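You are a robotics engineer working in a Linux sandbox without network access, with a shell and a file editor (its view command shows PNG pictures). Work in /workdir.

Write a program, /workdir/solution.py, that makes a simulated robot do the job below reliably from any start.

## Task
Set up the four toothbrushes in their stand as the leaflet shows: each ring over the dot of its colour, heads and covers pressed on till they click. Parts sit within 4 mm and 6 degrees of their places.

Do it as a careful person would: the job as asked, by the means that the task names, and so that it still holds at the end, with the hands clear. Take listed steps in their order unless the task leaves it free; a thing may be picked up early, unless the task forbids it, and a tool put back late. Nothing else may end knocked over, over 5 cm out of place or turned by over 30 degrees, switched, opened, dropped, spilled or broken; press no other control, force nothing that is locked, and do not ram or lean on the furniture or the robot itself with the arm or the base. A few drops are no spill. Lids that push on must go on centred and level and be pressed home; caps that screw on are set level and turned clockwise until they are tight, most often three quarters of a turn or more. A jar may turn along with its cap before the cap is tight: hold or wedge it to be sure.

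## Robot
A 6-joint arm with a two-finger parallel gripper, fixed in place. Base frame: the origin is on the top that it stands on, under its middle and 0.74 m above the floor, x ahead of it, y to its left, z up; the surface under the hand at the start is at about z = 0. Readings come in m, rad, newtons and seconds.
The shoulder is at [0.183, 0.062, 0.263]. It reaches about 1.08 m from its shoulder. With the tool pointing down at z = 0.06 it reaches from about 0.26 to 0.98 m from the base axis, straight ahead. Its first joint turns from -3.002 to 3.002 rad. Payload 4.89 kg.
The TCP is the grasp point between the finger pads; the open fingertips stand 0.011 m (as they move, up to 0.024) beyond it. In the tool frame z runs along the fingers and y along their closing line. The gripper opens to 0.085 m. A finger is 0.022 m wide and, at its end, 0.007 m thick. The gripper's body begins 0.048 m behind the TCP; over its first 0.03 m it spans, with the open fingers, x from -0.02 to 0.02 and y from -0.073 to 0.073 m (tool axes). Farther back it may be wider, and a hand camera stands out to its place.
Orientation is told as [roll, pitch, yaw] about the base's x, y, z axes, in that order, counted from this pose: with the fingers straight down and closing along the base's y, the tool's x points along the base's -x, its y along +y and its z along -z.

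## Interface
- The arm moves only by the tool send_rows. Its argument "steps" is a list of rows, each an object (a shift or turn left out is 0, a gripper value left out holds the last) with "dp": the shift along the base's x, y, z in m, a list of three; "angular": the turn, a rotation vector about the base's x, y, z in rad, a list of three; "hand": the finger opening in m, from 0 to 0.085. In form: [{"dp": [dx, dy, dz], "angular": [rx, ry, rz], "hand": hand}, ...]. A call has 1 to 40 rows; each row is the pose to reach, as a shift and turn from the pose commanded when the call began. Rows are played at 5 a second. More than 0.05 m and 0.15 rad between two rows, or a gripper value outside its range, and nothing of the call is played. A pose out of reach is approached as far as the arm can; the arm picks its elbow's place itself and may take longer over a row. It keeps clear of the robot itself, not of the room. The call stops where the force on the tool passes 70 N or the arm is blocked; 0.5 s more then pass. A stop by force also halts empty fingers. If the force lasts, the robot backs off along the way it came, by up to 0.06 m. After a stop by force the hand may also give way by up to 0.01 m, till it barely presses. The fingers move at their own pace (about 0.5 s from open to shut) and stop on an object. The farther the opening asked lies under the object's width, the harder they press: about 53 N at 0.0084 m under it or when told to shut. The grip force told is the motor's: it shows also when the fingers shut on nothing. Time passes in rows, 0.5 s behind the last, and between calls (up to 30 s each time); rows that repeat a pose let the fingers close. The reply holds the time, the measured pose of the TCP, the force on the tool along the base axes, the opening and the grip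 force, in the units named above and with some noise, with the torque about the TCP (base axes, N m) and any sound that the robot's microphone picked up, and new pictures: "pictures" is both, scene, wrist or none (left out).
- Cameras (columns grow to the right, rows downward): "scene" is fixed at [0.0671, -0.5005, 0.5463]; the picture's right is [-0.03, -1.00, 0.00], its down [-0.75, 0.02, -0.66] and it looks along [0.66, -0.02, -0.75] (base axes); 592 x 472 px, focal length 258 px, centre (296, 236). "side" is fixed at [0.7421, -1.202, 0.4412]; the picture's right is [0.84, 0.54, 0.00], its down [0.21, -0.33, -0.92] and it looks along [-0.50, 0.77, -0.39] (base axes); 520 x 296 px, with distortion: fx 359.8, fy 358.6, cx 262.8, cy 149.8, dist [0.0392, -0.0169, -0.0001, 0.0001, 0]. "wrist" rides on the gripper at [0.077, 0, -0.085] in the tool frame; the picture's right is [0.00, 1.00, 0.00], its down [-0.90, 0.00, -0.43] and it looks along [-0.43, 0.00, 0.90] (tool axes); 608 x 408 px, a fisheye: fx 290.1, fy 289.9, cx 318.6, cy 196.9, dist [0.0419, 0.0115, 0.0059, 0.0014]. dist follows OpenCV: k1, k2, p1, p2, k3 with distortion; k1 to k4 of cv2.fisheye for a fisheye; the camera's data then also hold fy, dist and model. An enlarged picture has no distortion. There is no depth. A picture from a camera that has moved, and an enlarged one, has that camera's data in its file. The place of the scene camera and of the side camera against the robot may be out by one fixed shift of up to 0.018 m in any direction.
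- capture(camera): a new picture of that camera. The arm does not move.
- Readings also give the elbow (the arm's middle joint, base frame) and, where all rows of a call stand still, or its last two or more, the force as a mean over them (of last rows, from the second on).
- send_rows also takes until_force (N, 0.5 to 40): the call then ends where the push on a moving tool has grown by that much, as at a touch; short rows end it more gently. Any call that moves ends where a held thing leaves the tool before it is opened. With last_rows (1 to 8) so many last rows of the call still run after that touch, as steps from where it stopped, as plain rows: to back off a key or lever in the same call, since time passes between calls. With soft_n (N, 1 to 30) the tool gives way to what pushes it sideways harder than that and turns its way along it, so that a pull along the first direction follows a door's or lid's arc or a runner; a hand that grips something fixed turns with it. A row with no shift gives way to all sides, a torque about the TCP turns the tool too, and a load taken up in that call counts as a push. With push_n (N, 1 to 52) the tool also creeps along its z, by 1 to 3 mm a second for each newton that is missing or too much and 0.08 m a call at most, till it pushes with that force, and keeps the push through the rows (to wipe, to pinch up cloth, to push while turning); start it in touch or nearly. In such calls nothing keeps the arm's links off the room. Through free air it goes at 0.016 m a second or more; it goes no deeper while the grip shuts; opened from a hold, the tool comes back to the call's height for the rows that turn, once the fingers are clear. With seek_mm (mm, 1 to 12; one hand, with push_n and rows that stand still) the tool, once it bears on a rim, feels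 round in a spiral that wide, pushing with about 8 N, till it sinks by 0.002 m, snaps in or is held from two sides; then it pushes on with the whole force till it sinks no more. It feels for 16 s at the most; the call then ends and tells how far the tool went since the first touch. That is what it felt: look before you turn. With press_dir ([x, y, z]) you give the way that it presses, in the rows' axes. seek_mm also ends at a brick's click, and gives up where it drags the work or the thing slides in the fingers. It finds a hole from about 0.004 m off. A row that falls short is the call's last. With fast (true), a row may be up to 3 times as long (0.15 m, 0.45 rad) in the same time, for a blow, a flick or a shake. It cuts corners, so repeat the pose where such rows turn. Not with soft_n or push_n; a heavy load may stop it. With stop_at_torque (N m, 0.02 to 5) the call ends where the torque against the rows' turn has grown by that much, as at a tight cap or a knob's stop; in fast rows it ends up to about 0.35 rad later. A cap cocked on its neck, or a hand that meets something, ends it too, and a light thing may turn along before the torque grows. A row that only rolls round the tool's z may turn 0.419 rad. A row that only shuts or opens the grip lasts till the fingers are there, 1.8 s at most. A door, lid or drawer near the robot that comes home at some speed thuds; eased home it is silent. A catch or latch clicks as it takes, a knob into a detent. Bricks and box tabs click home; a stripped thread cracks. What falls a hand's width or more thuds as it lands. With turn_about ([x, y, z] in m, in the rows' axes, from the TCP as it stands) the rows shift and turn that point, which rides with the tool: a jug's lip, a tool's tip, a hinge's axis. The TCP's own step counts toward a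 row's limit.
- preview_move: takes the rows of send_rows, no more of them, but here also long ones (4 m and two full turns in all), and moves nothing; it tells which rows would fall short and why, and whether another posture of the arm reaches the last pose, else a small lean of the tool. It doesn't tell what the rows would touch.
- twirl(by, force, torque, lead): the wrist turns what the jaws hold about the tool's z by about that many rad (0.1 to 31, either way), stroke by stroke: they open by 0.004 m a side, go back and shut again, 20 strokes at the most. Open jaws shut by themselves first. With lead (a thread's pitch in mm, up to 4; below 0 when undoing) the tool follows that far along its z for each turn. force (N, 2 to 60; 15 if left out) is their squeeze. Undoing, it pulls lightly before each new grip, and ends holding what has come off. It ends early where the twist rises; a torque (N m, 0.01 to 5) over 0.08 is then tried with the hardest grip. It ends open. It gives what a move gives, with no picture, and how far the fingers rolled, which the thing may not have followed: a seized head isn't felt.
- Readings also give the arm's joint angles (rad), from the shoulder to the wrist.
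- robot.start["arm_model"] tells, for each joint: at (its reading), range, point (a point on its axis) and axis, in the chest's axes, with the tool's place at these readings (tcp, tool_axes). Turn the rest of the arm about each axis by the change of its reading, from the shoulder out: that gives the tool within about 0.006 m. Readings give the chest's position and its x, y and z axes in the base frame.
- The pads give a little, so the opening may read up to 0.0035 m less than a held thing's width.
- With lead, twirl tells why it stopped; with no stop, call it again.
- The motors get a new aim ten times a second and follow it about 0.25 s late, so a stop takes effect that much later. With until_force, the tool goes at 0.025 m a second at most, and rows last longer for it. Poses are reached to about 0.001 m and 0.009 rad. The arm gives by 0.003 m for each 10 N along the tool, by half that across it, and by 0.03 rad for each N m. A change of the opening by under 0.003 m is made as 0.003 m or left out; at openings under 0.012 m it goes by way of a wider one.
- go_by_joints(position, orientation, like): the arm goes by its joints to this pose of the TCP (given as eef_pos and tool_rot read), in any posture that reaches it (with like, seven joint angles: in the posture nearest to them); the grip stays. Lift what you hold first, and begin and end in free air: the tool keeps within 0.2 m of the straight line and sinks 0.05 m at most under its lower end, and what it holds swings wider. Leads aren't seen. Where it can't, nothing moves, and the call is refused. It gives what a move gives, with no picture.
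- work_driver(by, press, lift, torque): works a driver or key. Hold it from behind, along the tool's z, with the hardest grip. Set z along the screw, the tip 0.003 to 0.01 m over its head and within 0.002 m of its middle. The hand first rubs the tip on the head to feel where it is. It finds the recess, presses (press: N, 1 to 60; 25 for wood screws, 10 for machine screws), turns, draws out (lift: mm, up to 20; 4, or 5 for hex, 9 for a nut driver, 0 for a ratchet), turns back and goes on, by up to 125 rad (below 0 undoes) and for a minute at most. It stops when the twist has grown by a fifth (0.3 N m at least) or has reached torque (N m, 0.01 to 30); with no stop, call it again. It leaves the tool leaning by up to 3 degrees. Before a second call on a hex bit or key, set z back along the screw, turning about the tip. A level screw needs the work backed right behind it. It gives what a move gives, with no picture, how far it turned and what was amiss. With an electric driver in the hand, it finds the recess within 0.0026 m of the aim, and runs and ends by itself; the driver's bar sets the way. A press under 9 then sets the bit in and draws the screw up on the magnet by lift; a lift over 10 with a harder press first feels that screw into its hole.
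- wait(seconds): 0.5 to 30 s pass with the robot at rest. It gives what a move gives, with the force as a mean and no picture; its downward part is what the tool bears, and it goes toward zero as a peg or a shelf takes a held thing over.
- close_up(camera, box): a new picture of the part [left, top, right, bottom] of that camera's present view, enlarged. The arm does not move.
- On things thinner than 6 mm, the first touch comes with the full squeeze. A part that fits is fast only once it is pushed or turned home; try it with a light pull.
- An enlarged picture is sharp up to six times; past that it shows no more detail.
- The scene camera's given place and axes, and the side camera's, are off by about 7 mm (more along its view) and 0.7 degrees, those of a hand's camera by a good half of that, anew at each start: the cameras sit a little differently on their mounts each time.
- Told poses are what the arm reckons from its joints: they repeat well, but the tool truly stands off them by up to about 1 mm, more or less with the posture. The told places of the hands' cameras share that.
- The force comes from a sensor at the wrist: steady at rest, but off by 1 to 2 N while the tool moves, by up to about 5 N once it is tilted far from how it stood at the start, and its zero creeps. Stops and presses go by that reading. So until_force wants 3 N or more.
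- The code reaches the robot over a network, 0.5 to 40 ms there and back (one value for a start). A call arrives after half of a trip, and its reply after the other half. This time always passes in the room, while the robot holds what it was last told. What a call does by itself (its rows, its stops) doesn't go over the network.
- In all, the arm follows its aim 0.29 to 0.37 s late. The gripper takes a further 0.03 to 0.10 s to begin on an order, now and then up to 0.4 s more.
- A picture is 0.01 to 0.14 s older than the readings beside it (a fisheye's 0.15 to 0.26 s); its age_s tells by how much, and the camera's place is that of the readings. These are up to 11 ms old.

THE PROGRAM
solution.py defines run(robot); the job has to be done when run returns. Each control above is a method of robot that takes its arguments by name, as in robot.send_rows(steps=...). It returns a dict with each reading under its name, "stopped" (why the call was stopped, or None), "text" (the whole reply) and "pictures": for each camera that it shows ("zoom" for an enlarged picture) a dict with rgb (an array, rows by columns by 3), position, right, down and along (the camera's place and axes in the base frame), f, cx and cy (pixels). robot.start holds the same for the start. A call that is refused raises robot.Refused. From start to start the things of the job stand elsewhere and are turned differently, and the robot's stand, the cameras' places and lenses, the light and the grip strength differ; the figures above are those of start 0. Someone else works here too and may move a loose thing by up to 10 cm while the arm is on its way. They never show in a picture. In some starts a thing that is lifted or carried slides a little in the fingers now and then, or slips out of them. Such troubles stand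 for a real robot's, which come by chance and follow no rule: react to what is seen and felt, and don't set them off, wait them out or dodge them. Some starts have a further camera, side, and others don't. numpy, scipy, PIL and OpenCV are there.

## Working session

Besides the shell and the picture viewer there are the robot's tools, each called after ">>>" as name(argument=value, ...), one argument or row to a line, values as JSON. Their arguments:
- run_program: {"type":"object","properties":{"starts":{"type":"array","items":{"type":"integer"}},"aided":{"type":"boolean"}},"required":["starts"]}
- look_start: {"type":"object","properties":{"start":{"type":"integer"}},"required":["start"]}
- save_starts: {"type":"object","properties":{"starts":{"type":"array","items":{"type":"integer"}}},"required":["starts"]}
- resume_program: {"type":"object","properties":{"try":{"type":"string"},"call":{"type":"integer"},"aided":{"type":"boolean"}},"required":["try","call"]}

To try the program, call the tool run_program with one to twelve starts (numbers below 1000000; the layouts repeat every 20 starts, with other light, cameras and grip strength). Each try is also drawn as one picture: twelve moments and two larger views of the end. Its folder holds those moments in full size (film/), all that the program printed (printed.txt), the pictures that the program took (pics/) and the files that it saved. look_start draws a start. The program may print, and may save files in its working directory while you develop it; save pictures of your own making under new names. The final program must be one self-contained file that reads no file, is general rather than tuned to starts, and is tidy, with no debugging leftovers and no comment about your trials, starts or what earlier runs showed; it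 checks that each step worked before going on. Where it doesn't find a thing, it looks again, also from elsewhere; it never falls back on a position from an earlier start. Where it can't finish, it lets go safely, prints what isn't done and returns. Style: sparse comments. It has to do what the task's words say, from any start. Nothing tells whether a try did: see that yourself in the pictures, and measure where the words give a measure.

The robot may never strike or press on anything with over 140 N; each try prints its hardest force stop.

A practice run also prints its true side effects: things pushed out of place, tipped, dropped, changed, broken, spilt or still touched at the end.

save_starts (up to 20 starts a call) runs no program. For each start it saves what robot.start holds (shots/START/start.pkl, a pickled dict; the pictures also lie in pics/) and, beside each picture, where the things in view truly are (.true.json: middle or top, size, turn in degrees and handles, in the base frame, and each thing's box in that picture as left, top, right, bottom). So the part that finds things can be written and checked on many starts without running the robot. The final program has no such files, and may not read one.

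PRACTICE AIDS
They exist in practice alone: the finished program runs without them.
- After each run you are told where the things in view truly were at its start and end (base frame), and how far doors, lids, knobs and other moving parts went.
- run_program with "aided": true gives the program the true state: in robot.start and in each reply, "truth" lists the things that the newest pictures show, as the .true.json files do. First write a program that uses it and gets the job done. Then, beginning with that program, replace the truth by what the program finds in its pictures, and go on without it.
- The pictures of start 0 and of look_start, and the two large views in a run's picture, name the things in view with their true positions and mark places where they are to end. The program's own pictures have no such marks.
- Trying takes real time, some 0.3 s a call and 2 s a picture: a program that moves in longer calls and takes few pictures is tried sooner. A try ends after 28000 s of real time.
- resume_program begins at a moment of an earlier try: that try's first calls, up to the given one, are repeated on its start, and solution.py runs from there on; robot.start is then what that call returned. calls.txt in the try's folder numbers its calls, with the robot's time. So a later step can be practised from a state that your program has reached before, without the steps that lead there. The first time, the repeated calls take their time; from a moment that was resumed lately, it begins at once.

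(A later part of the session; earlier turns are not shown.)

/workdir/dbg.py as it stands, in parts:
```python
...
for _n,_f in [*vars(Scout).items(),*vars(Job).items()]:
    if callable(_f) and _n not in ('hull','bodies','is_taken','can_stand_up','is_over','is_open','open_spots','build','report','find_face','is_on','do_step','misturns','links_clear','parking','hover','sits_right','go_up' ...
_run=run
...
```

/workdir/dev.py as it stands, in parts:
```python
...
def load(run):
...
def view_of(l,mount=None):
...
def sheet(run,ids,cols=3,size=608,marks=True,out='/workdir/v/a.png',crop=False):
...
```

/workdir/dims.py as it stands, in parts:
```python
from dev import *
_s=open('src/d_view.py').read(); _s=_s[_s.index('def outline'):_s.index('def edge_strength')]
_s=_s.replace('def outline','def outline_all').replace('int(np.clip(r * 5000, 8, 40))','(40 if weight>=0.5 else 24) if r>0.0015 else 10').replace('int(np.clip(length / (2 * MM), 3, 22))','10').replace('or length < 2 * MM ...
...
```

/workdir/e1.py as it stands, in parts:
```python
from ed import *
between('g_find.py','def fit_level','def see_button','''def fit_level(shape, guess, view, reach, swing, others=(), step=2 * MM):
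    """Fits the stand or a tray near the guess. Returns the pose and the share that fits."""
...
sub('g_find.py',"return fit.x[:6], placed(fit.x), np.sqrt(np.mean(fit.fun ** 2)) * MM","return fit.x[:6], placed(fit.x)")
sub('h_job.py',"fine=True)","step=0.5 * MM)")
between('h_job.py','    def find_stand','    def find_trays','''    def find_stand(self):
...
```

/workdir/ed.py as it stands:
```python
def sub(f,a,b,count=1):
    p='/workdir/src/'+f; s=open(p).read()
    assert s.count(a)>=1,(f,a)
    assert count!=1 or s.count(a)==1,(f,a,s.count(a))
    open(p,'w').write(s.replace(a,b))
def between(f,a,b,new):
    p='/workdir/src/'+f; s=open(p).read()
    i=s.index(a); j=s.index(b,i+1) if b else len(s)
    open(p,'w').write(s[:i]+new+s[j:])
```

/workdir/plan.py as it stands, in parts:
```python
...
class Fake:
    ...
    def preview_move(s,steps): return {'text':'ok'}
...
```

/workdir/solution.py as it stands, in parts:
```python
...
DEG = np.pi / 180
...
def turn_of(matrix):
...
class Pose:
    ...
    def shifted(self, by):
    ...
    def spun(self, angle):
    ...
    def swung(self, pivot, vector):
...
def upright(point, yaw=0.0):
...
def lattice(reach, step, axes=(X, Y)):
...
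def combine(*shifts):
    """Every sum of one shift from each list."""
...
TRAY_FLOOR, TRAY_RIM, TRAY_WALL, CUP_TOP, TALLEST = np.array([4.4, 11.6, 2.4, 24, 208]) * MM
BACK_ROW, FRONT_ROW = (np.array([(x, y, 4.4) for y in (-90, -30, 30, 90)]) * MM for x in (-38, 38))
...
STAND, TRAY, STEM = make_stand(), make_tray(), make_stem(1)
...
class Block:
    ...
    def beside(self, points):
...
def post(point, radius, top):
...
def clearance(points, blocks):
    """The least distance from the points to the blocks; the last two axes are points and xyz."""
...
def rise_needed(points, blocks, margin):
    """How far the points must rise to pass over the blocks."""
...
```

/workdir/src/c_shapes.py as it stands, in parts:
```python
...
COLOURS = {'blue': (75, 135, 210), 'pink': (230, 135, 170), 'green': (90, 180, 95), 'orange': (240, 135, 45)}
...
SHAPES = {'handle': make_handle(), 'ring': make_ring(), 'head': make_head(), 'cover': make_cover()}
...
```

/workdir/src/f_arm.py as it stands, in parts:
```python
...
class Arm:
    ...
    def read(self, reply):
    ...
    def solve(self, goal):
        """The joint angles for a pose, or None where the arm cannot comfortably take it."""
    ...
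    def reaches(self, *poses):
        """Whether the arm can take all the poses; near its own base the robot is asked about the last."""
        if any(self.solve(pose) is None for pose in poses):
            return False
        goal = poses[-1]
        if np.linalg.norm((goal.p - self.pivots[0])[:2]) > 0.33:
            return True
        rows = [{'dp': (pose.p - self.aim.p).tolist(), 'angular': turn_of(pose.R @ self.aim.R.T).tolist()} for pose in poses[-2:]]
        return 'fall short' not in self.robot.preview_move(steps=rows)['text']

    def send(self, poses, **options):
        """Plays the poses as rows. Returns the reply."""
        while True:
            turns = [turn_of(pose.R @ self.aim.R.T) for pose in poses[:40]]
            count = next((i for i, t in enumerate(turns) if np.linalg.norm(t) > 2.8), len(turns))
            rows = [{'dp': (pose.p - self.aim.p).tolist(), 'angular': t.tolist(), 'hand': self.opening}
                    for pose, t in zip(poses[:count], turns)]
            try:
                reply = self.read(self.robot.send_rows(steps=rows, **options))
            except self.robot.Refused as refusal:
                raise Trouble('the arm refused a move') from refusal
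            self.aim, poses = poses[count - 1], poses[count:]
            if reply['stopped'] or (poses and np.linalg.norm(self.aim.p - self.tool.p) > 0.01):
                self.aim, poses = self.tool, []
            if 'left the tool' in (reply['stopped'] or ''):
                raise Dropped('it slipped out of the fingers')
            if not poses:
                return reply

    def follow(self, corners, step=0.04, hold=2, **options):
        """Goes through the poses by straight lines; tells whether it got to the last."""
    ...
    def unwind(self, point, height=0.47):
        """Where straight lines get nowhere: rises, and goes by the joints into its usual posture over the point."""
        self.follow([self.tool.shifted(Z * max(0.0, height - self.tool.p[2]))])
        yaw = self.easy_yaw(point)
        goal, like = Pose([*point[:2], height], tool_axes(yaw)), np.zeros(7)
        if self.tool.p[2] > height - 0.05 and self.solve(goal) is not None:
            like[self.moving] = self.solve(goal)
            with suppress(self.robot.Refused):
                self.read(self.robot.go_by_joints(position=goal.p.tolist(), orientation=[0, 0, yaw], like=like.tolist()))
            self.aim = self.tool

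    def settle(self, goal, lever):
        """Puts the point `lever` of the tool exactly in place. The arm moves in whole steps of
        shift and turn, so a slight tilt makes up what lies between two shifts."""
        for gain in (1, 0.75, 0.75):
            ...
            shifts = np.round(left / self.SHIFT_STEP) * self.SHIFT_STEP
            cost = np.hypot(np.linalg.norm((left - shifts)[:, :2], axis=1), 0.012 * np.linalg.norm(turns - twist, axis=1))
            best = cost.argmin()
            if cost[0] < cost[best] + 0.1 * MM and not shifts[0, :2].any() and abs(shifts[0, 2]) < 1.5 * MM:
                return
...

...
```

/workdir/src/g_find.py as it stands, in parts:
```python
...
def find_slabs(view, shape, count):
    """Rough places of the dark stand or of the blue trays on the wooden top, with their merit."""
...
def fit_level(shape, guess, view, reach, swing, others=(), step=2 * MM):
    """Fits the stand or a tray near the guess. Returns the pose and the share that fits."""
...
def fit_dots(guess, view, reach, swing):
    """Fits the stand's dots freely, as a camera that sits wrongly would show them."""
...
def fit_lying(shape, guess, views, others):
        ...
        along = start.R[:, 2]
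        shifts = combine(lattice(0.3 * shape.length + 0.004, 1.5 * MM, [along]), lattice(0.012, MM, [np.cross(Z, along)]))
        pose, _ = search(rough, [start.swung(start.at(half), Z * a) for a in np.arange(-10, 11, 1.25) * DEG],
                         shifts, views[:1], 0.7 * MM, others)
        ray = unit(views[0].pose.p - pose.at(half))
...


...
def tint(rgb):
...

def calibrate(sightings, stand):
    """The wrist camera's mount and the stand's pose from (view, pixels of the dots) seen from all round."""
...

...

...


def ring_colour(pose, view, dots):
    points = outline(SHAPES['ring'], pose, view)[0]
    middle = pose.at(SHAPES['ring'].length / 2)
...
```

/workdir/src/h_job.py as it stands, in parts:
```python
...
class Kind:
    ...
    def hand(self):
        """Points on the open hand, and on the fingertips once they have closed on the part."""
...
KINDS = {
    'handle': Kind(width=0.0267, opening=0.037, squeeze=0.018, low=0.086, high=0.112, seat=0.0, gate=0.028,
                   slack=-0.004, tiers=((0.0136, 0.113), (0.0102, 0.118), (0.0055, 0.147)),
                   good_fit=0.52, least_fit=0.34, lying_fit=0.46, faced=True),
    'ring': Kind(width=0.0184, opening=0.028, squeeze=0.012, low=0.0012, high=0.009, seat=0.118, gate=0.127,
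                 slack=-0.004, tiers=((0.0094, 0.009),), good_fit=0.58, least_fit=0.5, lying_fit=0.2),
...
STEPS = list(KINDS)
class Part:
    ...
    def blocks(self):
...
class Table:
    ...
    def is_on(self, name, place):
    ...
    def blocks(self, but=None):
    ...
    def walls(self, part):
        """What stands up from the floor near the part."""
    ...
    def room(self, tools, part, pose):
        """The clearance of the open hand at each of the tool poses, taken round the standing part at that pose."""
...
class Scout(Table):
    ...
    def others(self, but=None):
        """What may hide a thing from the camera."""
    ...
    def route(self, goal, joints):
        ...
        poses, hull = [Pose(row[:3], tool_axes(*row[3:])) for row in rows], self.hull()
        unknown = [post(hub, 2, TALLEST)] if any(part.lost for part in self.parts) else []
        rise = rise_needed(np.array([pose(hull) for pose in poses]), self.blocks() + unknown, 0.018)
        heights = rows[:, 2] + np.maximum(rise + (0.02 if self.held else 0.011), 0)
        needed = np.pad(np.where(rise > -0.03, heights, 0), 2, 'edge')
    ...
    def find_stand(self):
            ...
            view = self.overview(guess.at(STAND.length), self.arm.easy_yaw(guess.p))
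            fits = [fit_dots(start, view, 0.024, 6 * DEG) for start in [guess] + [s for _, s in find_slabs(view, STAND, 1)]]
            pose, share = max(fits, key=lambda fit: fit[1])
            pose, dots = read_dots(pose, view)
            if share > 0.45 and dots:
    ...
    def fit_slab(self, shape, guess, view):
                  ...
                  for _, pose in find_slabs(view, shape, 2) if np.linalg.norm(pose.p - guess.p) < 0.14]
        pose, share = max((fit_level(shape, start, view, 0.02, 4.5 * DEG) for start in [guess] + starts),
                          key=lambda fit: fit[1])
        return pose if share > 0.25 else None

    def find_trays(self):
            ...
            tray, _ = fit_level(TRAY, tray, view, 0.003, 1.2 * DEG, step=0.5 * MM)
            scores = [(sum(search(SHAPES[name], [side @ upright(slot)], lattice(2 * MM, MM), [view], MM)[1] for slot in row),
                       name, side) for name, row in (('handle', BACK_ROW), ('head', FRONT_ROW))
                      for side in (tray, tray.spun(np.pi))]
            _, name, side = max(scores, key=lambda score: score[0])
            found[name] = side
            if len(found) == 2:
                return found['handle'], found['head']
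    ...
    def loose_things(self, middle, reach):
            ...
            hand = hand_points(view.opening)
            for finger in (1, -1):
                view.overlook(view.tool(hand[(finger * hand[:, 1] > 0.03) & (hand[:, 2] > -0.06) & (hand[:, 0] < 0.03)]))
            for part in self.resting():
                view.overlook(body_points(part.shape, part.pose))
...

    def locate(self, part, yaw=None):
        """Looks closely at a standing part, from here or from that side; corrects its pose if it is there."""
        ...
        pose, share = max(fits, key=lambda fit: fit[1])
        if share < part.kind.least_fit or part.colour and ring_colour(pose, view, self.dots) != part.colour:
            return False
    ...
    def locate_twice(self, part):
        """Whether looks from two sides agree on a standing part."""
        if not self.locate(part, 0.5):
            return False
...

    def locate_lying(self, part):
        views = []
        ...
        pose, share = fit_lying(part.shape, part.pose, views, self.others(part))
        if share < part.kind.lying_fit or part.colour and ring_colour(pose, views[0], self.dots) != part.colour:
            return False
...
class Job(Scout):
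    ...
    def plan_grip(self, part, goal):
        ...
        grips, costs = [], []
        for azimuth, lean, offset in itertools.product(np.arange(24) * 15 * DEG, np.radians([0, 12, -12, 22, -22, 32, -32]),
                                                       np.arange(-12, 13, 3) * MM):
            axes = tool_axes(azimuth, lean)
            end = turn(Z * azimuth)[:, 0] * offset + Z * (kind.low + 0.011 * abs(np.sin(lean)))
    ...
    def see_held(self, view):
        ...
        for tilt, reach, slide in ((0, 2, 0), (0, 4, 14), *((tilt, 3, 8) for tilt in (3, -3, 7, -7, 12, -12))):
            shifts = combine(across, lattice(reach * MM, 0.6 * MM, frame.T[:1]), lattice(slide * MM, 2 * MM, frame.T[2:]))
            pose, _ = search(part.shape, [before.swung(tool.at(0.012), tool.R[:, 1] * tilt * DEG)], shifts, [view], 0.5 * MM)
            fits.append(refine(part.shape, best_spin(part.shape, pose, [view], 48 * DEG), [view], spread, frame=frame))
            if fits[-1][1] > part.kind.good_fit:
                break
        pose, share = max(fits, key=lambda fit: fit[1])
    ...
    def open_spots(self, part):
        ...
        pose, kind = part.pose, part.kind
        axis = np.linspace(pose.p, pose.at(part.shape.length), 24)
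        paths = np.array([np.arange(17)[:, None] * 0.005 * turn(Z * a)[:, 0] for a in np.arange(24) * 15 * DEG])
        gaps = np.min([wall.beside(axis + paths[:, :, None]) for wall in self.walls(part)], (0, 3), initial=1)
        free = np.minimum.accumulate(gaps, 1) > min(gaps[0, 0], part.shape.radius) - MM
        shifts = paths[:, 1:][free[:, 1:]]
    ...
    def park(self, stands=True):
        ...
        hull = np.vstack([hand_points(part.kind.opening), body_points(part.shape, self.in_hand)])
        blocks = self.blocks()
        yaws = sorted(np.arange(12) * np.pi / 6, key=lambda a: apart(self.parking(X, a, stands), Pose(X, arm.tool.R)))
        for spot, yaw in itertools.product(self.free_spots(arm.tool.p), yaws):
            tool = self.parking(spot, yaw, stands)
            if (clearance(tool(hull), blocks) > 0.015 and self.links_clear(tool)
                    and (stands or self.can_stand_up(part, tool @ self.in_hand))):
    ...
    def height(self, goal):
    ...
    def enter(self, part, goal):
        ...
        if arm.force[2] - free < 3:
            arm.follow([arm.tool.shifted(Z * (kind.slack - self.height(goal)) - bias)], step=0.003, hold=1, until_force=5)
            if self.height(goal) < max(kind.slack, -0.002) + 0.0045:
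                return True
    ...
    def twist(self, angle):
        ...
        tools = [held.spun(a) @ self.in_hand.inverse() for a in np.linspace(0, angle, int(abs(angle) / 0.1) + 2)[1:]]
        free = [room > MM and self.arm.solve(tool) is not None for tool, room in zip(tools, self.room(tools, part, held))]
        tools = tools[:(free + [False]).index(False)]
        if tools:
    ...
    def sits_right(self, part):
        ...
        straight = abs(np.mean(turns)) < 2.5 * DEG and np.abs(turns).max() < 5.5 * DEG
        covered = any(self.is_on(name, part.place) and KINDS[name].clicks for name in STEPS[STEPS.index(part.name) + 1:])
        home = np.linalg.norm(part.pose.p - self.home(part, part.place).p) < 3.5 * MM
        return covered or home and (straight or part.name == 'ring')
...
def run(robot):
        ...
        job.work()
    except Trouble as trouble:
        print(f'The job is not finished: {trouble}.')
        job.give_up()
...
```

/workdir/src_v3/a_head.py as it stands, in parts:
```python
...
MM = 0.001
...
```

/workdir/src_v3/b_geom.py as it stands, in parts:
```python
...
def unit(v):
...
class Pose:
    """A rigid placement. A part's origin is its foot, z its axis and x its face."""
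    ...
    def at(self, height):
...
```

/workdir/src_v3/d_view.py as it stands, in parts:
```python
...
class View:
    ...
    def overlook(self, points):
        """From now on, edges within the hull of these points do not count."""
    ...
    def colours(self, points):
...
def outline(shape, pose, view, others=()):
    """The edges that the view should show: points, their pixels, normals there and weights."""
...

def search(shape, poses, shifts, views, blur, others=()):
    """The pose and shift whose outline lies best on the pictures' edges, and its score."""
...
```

```bash
cd /workdir && awk '$1>=170 && $1<=176' runs/033_start15/trace.txt | cut -c1-140; cat > lt2.py <<'EOF'
from dev import *
import sys
L=load('033_start15')
ids=[i for i,l in enumerate(L) if l['n'] in (173,175)]
sheet('033_start15',ids,2,marks=False)
for i in ids:
    v=view_of(L[i]); n,p,R,q=L[i]['fits'][-1]; pose=Pose(p,R)
    points = outline(SHAPES['ring'], pose, v)[0]
    middle = pose.at(SHAPES['ring'].length / 2)
    radial = points - middle - ((points - middle) @ pose.R[:, 2:]) * pose.R[:, 2]
    c=v.colours(points - radial + unit(radial) * 7.6 * MM)
    print(np.median(c,0),np.median(tint(c),0),{k:tint(np.array(x)).round(2) for k,x in COLOURS.items()})
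EOF
python3 lt2.py
```

```text
170      picture 48
170      > candidates pinkring ['', ''] [ 316.4 -495.     0. ] False
170       fit ring [ 315.1 -522.3   36. ] yaw -0.0 tilt 0.0 share 0.25 | err [1.1 0.7 0.2] yaw -115.0 (tilt 0)
170       = ['[ 315.1 -522.3   36. ] yaw -0.0 tilt 0.0']
170      > examine pinkring
170       > locate_twice pinkring
170        > locate pinkring 0.5000
171         . 12 rows [ 310.4 -530.3  177.8] F [ 0.5 -0.1  0.5] w 85.2  
172         . 3 rows [ 310.6 -530.1  166.4] F [ 0.5 -0.4  0.6] w 85.2  
173         picture 49
173         fit ring [ 314.7 -522.6   36. ] yaw 0.0 tilt 0.0 share 0.83 | err [0.7 0.4 0.2] yaw -115.0 (tilt 0)
173         = True
173        > locate pinkring -1.2000
174         . 22 rows [ 302.6 -493.2  211.4] F [0.1 0.2 0. ] w 85.2  
175         picture 50
175         fit ring [ 314.6 -522.6   36. ] yaw 0.0 tilt 0.0 share 0.76 | err [0.6 0.4 0.2] yaw -115.0 (tilt 0)
175         = False
175        = False
176       . 1 rows [ 302.6 -493.   231.2] F [ 0.4  0.5 -0.3] w 85.2  
176       = False
176      > candidates pinkring ['', ''] [ 316.4 -495.     0. ] True
176       fit ring [ 304.1 -505.5   44.5] yaw 1.9 tilt 89.6 share 0.33 | err [-5.8 17.7  4.6] yaw -113.1 (tilt 0)
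176       = ['[ 304.1 -505.5   44.5] yaw 1.9 tilt 89.6']
176      > examine pinkring
176       > locate_lying pinkring
[196.5 107.5 132. ] [0.57 0.18] {'blue': array([-0.54,  0.42]), 'pink': array([0.51, 0.22]), 'green': array([-0.65, -0.6 ]), 'orange': array([ 0.55, -0.99])}
[46. 44. 43.] [ 0.04 -0.02] {'blue': array([-0.54,  0.42]), 'pink': array([0.51, 0.22]), 'green': array([-0.65, -0.6 ]), 'orange': array([ 0.55, -0.99])}
```

View /workdir/v/a.png

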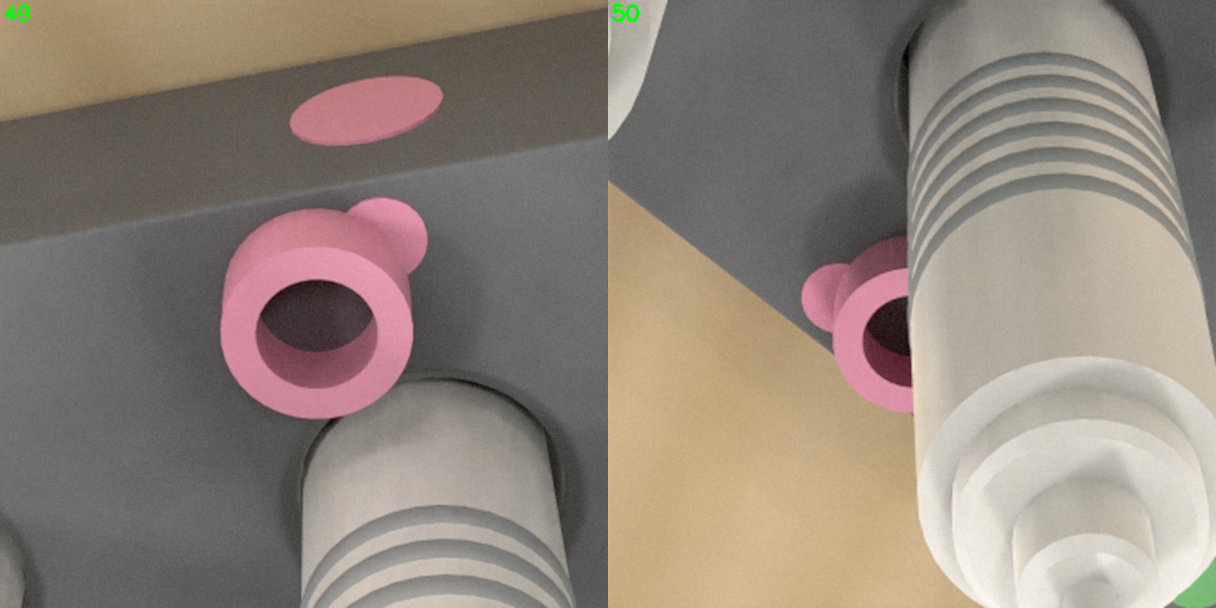

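```bash
cd /workdir && awk '$1>=345 && $1<=665' runs/033_start4/trace.txt | grep -v "rows\|picture\|> locate\|fit tray\|fit stand\|fit_slab" | grep "NEW\|cover" | awk '{k=$0} /fit cover/ {split($0,a,"err"); if (a[2] ~ /\[ *-?[0-9]?[0-9]\.[0-9]* +-?[0-9]?[0-9]\./) print; next} /NEW|examine|search_for|stand_up|drag/ {print}' | sed 's/  */ /g' | cut -c1-130 | head -60
```

```text
346 NEW travel cover [ 354. -346. 20.] -16.0 95
357 > search_for cover 0
358 > examine cover
368 fit cover [ 357.1 -391.7 -0. ] yaw -0.0 tilt 0.0 share 0.11 | err [ 3.1 -45.7 23. ] yaw 106.0 (tilt 95)
368 fit cover [ 406.9 -396.2 -0. ] yaw -0.0 tilt 0.0 share 0.09 | err [ 52.9 -50.2 23. ] yaw 106.0 (tilt 95)
368 fit cover [ 270.7 -370.8 4.4] yaw -0.0 tilt 0.0 share 0.11 | err [-26.3 -80.8 0.4] yaw -0.0 (tilt 0)
368 fit cover [ 351.9 -412. -0. ] yaw 0.0 tilt 0.0 share 0.08 | err [ -2.1 -66. 23. ] yaw 106.0 (tilt 95)
368 fit cover [ 355.4 -411.8 0. ] yaw -0.0 tilt 0.0 share 0.09 | err [ 1.4 -65.8 23. ] yaw 106.0 (tilt 95)
368 fit cover [ 486.6 -364.5 12.8] yaw -3.5 tilt 93.4 share 0.15 | err [ 89.6 -17.2 -9.8] yaw 102.5 (tilt 95)
368 fit cover [ 413.7 -395.1 13.3] yaw -139.3 tilt 89.7 share 0.10 | err [ 27.3 -77.3 -6.5] yaw -33.3 (tilt 95)
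368 > examine cover
381 fit cover [ 332.5 -365.7 17.5] yaw -179.0 tilt 88.8 share 0.17 | err [-64.4 -21.2 -1.6] yaw -73.0 (tilt 95)
393 fit cover [ 358. -323. 4.4] yaw -0.0 tilt 0.0 share 0.17 | err [ 4. 23. 27.4] yaw 106.0 (tilt 95)
393 fit cover [ 357.1 -372.1 4.4] yaw 0.0 tilt 0.0 share 0.13 | err [ 3.1 -26.1 27.4] yaw 106.0 (tilt 95)
393 fit cover [ 357.9 -311.3 4.4] yaw -0.0 tilt 0.0 share 0.17 | err [ 3.9 34.7 27.4] yaw 106.0 (tilt 95)
393 fit cover [ 351. -398.5 0. ] yaw 0.0 tilt 0.0 share 0.11 | err [ -3. -52.5 23. ] yaw 106.0 (tilt 95)
393 fit cover [ 387.8 -169.3 4.4] yaw -0.0 tilt 0.0 share 0.09 | err [90.8 60.7 0.4] yaw -0.0 (tilt 0)
393 fit cover [ 336.3 -361.8 4.4] yaw 0.0 tilt 0.0 share 0.08 | err [-17.7 -15.8 27.4] yaw 106.0 (tilt 95)
393 fit cover [ 385.8 -232.3 4.4] yaw -0.0 tilt 0.0 share 0.06 | err [88.8 -2.3 0.4] yaw -0.0 (tilt 0)
393 fit cover [ 296.1 -366.7 4.4] yaw 0.0 tilt 0.0 share 0.08 | err [-57.9 -20.7 27.4] yaw 106.0 (tilt 95)
393 fit cover [ 355.4 -307.4 18.2] yaw 89.8 tilt 91.4 share 0.24 | err [ 1. -4.3 -2.9] yaw -164.2 (tilt 95)
393 fit cover [ 259.8 -363.8 17.4] yaw 0.5 tilt 87.4 share 0.24 | err [-51.3 -17. -0.6] yaw 106.5 (tilt 95)
393 fit cover [ 260. -358.5 18.6] yaw 0.6 tilt 87.3 share 0.22 | err [-51.1 -11.7 0.6] yaw 106.6 (tilt 95)
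393 fit cover [ 257.7 -364.2 18.1] yaw 179.4 tilt 93.7 share 0.33 | err [-53.4 -19.2 -4.7] yaw -74.6 (tilt 95)
393 fit cover [ 450. -363.8 16.9] yaw -5.0 tilt 90.3 share 0.24 | err [ 53.1 -14. -3.3] yaw 101.0 (tilt 95)
393 fit cover [ 257.4 -358.5 18.1] yaw -0.1 tilt 89.2 share 0.23 | err [-53.6 -12.5 -1.3] yaw 105.9 (tilt 95)
393 fit cover [ 486.1 -262.1 12.9] yaw 180.0 tilt 89.9 share 0.11 | err [89.1 83.8 -7. ] yaw -74.0 (tilt 95)
393 > examine cover
397 fit cover [ 261.2 -370.7 7.1] yaw -24.9 tilt 89.8 share 0.18 | err [-49.8 -25.8 -12.7] yaw 81.1 (tilt 95)
397 fit cover [ 343.8 -373.3 9.5] yaw -3.0 tilt 93.4 share 0.20 | err [-53.1 -24.8 -13.1] yaw 103.0 (tilt 95)
397 fit cover [ 343.9 -373.2 9.2] yaw -3.1 tilt 93.7 share 0.21 | err [-53. -24.6 -13.6] yaw 102.9 (tilt 95)
398 > examine cover
402 fit cover [ 259.3 -370.5 8.3] yaw -1.8 tilt 86.7 share 0.25 | err [-51.8 -25.4 -9.2] yaw 104.2 (tilt 95)
402 fit cover [ 342.6 -373.7 12.9] yaw -6.9 tilt 90.8 share 0.17 | err [-54.2 -23.4 -7.7] yaw 99.1 (tilt 95)
402 fit cover [ 343.2 -371.9 12.4] yaw -6.1 tilt 91.4 share 0.20 | err [-53.7 -22.7 -8.7] yaw 99.9 (tilt 95)
409 > examine cover
414 > examine cover
432 fit cover [ 298.4 -248.3 4.4] yaw 0.0 tilt 0.0 share 0.12 | err [ 1.4 -18.3 0.4] yaw 0.0 (tilt 0)
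432 fit cover [ 262.5 -319.7 4.4] yaw 0.0 tilt 0.0 share 0.09 | err [-34.5 -29.7 0.4] yaw 0.0 (tilt 0)
432 fit cover [ 335.7 -180.6 17.7] yaw -19.7 tilt 90.4 share 0.18 | err [ -1.9 63.7 -29.6] yaw -19.7 (tilt 0)
432 fit cover [ 331.5 -344.5 17.7] yaw -9.5 tilt 90.7 share 0.15 | err [ -8. -47.8 -29.8] yaw -9.5 (tilt 0)
432 fit cover [ 331.2 -369.9 18.2] yaw -10.4 tilt 90.2 share 0.15 | err [-65.1 -16.2 -2. ] yaw 95.6 (tilt 95)
438 > examine cover
443 > examine cover
455 > examine cover
460 > examine cover
472 > examine cover
479 > examine cover
490 fit cover [ 385.5 -171.3 4.4] yaw 0.0 tilt 0.0 share 0.08 | err [88.5 58.7 0.4] yaw 0.0 (tilt 0)
490 fit cover [ 391.5 -213.6 17.1] yaw 90.4 tilt 89.7 share 0.15 | err [ 93.9 59.4 -29.7] yaw 90.4 (tilt 0)
490 fit cover [ 318. -153.6 17.2] yaw -0.1 tilt 88.4 share 0.14 | err [ 64. 76.3 -28.6] yaw -0.1 (tilt 0)
496 > examine cover
499 > examine cover
509 > examine cover
515 > examine cover
527 > examine cover
532 > examine cover
550 > examine cover
556 > examine cover
574 > search_for cover 0
```

```bash
cd /workdir && cat > /tmp/e.py <<'EOF'
from ed import *
sub('g_find.py','''def ring_colour(pose, view, dots):
    points = outline(SHAPES['ring'], pose, view)[0]''','''def ring_colour(pose, view, dots, others):
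    points = outline(SHAPES['ring'], pose, view, others)[0]''')
sub('h_job.py','part.colour and ring_colour(pose, view, self.dots) != part.colour','not self.has_colour(part, pose, view)')
sub('h_job.py','part.colour and ring_colour(pose, views[0], self.dots) != part.colour','not self.has_colour(part, pose, views[0])')
sub('h_job.py','''    def locate(self, part, yaw=None):''','''    def has_colour(self, part, pose, view):
        return part.colour is None or ring_colour(pose, view, self.dots, self.others(part)) == part.colour

    def locate(self, part, yaw=None):''')
between('h_job.py','''        if not self.locate(part, 0.5):''','''    def locate_lying''','''        seen = []
        for yaw, needed in ((0.5, 0), (-1.2, 1), (2.4, 2)):
            if self.locate(part, yaw):
                seen.append(part.middle)
            if len(seen) == 2 or len(seen) < needed:
                break
        return len(seen) == 2 and np.linalg.norm(seen[0] - seen[1]) < 0.004

''')
sub('h_job.py','''        unknown = [post(hub, 2, TALLEST)] if any(part.lost for part in self.parts) else []
        rise = rise_needed(np.array([pose(hull) for pose in poses]), self.blocks() + unknown, 0.018)
''','''        blocks = self.blocks()
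        if any(part.lost and part.name != 'ring' for part in self.parts):
            blocks.append(post(arm.pivots[0], 0.65 if self.held else 2, TALLEST))
        rise = rise_needed(np.array([pose(hull) for pose in poses]), blocks, 0.018)
''')
EOF
./go.sh; sed -i "s/('hull',/('has_colour','hull',/" dbg.py; awk 'length>120 {print FILENAME":"FNR": "length}' src/*.py; python3 -m pyflakes solution.py 2>&1 | head; which pylint flake8 ruff
```

```text
built
src/f_arm.py:91: 130
src/f_arm.py:134: 121
src/f_arm.py:145: 122
src/g_find.py:78: 122
src/h_job.py:326: 124
src/h_job.py:365: 125
src/h_job.py:408: 121
src/h_job.py:560: 124
src/h_job.py:617: 122
src/h_job.py:618: 125
src/h_job.py:845: 122
src/h_job.py:867: 122
src/h_job.py:927: 121
python3.13: No module named pyflakeswhich: no pylint in (/usr/local/sbin:/usr/local/bin:/usr/sbin:/usr/bin:/sbin:/bin)
which: no flake8 in (/usr/local/sbin:/usr/local/bin:/usr/sbin:/usr/bin:/sbin:/bin)
which: no ruff in (/usr/local/sbin:/usr/local/bin:/usr/sbin:/usr/bin:/sbin:/bin)
```

```bash
cd /workdir && cat > /tmp/e.py <<'EOF'
from ed import *
sub('f_arm.py','''        rows = [{'dp': (pose.p - self.aim.p).tolist(), 'angular': turn_of(pose.R @ self.aim.R.T).tolist()} for pose in poses[-2:]]
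        return 'fall short' not in self.robot.preview_move(steps=rows)['text']
''','''        return 'fall short' not in self.robot.preview_move(steps=[self.row(pose) for pose in poses[-2:]])['text']

    def row(self, pose):
        return {'dp': (pose.p - self.aim.p).tolist(), 'angular': turn_of(pose.R @ self.aim.R.T).tolist()}
''')
sub('f_arm.py','''            turns = [turn_of(pose.R @ self.aim.R.T) for pose in poses[:40]]
            count = next((i for i, t in enumerate(turns) if np.linalg.norm(t) > 2.8), len(turns))
            rows = [{'dp': (pose.p - self.aim.p).tolist(), 'angular': t.tolist(), 'hand': self.opening}
                    for pose, t in zip(poses[:count], turns)]
            try:
                reply = self.read(self.robot.send_rows(steps=rows, **options))
''','''            rows = [{**self.row(pose), 'hand': self.opening} for pose in poses[:40]]
            count = next((i for i, row in enumerate(rows) if np.linalg.norm(row['angular']) > 2.8), len(rows))
            try:
                reply = self.read(self.robot.send_rows(steps=rows[:count], **options))
''')
sub('f_arm.py','''                self.read(self.robot.go_by_joints(position=goal.p.tolist(), orientation=[0, 0, yaw], like=like.tolist()))
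''','''                self.read(self.robot.go_by_joints(position=goal.p.tolist(), orientation=[0, 0, yaw],
                                                  like=like.tolist()))
''')
sub('f_arm.py','''            cost = np.hypot(np.linalg.norm((left - shifts)[:, :2], axis=1), 0.012 * np.linalg.norm(turns - twist, axis=1))
''','''            cost = np.linalg.norm(np.hstack([(left - shifts)[:, :2], 0.012 * (turns - twist)]), axis=1)
''')
sub('g_find.py','''        shifts = combine(lattice(0.3 * shape.length + 0.004, 1.5 * MM, [along]), lattice(0.012, MM, [np.cross(Z, along)]))
''','''        shifts = combine(lattice(0.3 * shape.length + 0.004, 1.5 * MM, [along]),
                         lattice(0.012, MM, [np.cross(Z, along)]))
''')
sub('h_job.py','''            fits = [fit_dots(start, view, 0.024, 6 * DEG) for start in [guess] + [s for _, s in find_slabs(view, STAND, 1)]]
            pose, share = max(fits, key=lambda fit: fit[1])
''','''            starts = [guess] + [pose for _, pose in find_slabs(view, STAND, 1)]
            pose, share = best_fit(fit_dots(start, view, 0.024, 6 * DEG) for start in starts)
''')
sub('h_job.py','''        pose, share = max((fit_level(shape, start, view, 0.02, 4.5 * DEG) for start in [guess] + starts),
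                          key=lambda fit: fit[1])
''','''        pose, share = best_fit(fit_level(shape, start, view, 0.02, 4.5 * DEG) for start in [guess] + starts)
''')
sub('h_job.py','max(fits, key=lambda fit: fit[1])','best_fit(fits)',2)
sub('g_find.py','max(fits, key=lambda fit: fit[1])','best_fit(fits)')
sub('d_view.py','''def search(shape''','''def best_fit(fits):
    return max(fits, key=lambda fit: fit[1])


def search(shape''')
sub('h_job.py','''            scores = [(sum(search(SHAPES[name], [side @ upright(slot)], lattice(2 * MM, MM), [view], MM)[1] for slot in row),
                       name, side) for name, row in (('handle', BACK_ROW), ('head', FRONT_ROW))
                      for side in (tray, tray.spun(np.pi))]
            _, name, side = max(scores, key=lambda score: score[0])
            found[name] = side
''','''            name, tray = read_tray(tray, view)
            found[name] = tray
''')
sub('g_find.py','''def calibrate(sightings''','''def read_tray(tray, view):
    """Whether the tray holds the handles or the heads, and its pose turned to face as they do."""
    fits = []
    for (name, row), side in itertools.product((('handle', BACK_ROW), ('head', FRONT_ROW)), (tray, tray.spun(np.pi))):
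        scores = [search(SHAPES[name], [side @ upright(slot)], lattice(2 * MM, MM), [view], MM)[1] for slot in row]
        fits.append(((name, side), sum(scores)))
    return best_fit(fits)[0]


def calibrate(sightings''')
sub('h_job.py','''            for finger in (1, -1):
                view.overlook(view.tool(hand[(finger * hand[:, 1] > 0.03) & (hand[:, 2] > -0.06) & (hand[:, 0] < 0.03)]))
''','''            fingers = hand[(hand[:, 2] > -0.06) & (hand[:, 0] < 0.03)]
            for finger in (1, -1):
                view.overlook(view.tool(fingers[finger * fingers[:, 1] > 0.03]))
''')
sub('h_job.py','''        for azimuth, lean, offset in itertools.product(np.arange(24) * 15 * DEG, np.radians([0, 12, -12, 22, -22, 32, -32]),
                                                       np.arange(-12, 13, 3) * MM):
''','''        for azimuth, lean, offset in itertools.product(
                np.arange(24) * 15 * DEG, np.radians([0, 12, -12, 22, -22, 32, -32]), np.arange(-12, 13, 3) * MM):
''')
sub('h_job.py','''            shifts = combine(across, lattice(reach * MM, 0.6 * MM, frame.T[:1]), lattice(slide * MM, 2 * MM, frame.T[2:]))
            pose, _ = search(part.shape, [before.swung(tool.at(0.012), tool.R[:, 1] * tilt * DEG)], shifts, [view], 0.5 * MM)
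''','''            shifts = combine(across, lattice(reach * MM, 0.6 * MM, frame.T[:1]),
                             lattice(slide * MM, 2 * MM, frame.T[2:]))
            start = before.swung(tool.at(0.012), tool.R[:, 1] * tilt * DEG)
            pose, _ = search(part.shape, [start], shifts, [view], 0.5 * MM)
''')
sub('h_job.py','''            arm.follow([arm.tool.shifted(Z * (kind.slack - self.height(goal)) - bias)], step=0.003, hold=1, until_force=5)
''','''            inside = arm.tool.shifted(Z * (kind.slack - self.height(goal)) - bias)
            arm.follow([inside], step=0.003, hold=1, until_force=5)
''')
sub('h_job.py','''        free = [room > MM and self.arm.solve(tool) is not None for tool, room in zip(tools, self.room(tools, part, held))]
''','''        rooms = self.room(tools, part, held)
        free = [room > MM and self.arm.solve(tool) is not None for tool, room in zip(tools, rooms)]
''')
sub('h_job.py','''        covered = any(self.is_on(name, part.place) and KINDS[name].clicks for name in STEPS[STEPS.index(part.name) + 1:])
''','''        later = STEPS[STEPS.index(part.name) + 1:]
        covered = any(self.is_on(name, part.place) and KINDS[name].clicks for name in later)
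''')
sub('h_job.py','''        gaps = np.min([wall.beside(axis + paths[:, :, None]) for wall in self.walls(part)], (0, 3), initial=1)
''','''        gaps = clearance(axis * (1, 1, 0) - Z + paths[:, :, None], self.walls(part))
''')
sub('h_job.py','''    except Trouble as trouble:
        print(f'The job is not finished: {trouble}.')''','''    except Exception as trouble:
        print(f'The job is not finished: {trouble}.')''')
EOF
./go.sh; awk 'length>120 {print FILENAME":"FNR": "length}' src/*.py; python3 build.py; cat > unused.py <<'EOF'
import ast,collections
t=ast.parse(open('/workdir/solution.py').read())
use=collections.Counter(); defs=[]
for n in ast.walk(t):
    if isinstance(n,ast.Name):
        if isinstance(n.ctx,ast.Load): use[n.id]+=1
        else: defs.append((n.id,n.lineno))
    elif isinstance(n,ast.Attribute):
        if isinstance(n.ctx,ast.Load): use[n.attr]+=1
        else: defs.append((n.attr,n.lineno))
    elif isinstance(n,(ast.FunctionDef,ast.ClassDef)): defs.append((n.name,n.lineno))
    elif isinstance(n,(ast.Import,ast.ImportFrom)): defs+=[(a.asname or a.name,n.lineno) for a in n.names]
print([d for d in defs if not use[d[0]] and not d[0].startswith('_')])
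for f in ast.walk(t):
    if isinstance(f,ast.FunctionDef):
        loads={n.id for n in ast.walk(f) if isinstance(n,ast.Name) and isinstance(n.ctx,ast.Load)}
        st={n.id for n in ast.walk(f) if isinstance(n,ast.Name) and isinstance(n.ctx,ast.Store)}|{a.arg for a in f.args.args}
        if st-loads-{'_','self'}: print(f.name,st-loads-{'_','self'})
EOF
python3 unused.py
```

```text
built
[('run', 1867)]
```

```bash
cd /workdir && cat > /tmp/e.py <<'EOF'
from ed import *
sub('h_job.py','''        axis = np.linspace(pose.p, pose.at(part.shape.length), 24)
''','''        axis = np.linspace(pose.p, pose.at(part.shape.length), 24) * (1, 1, 0)
''')
sub('h_job.py','clearance(axis * (1, 1, 0) - Z + paths[:, :, None]','clearance(axis + paths[:, :, None]')
EOF
./go.sh && python3 dt2.py 12 | tail -1
```

```text
built
[1, 0, 0, 1, 1, 1, 0, 0, 0, 'stuck', 1, 'stuck'] Counter({1: 5, 0: 5, 'stuck': 2})
```

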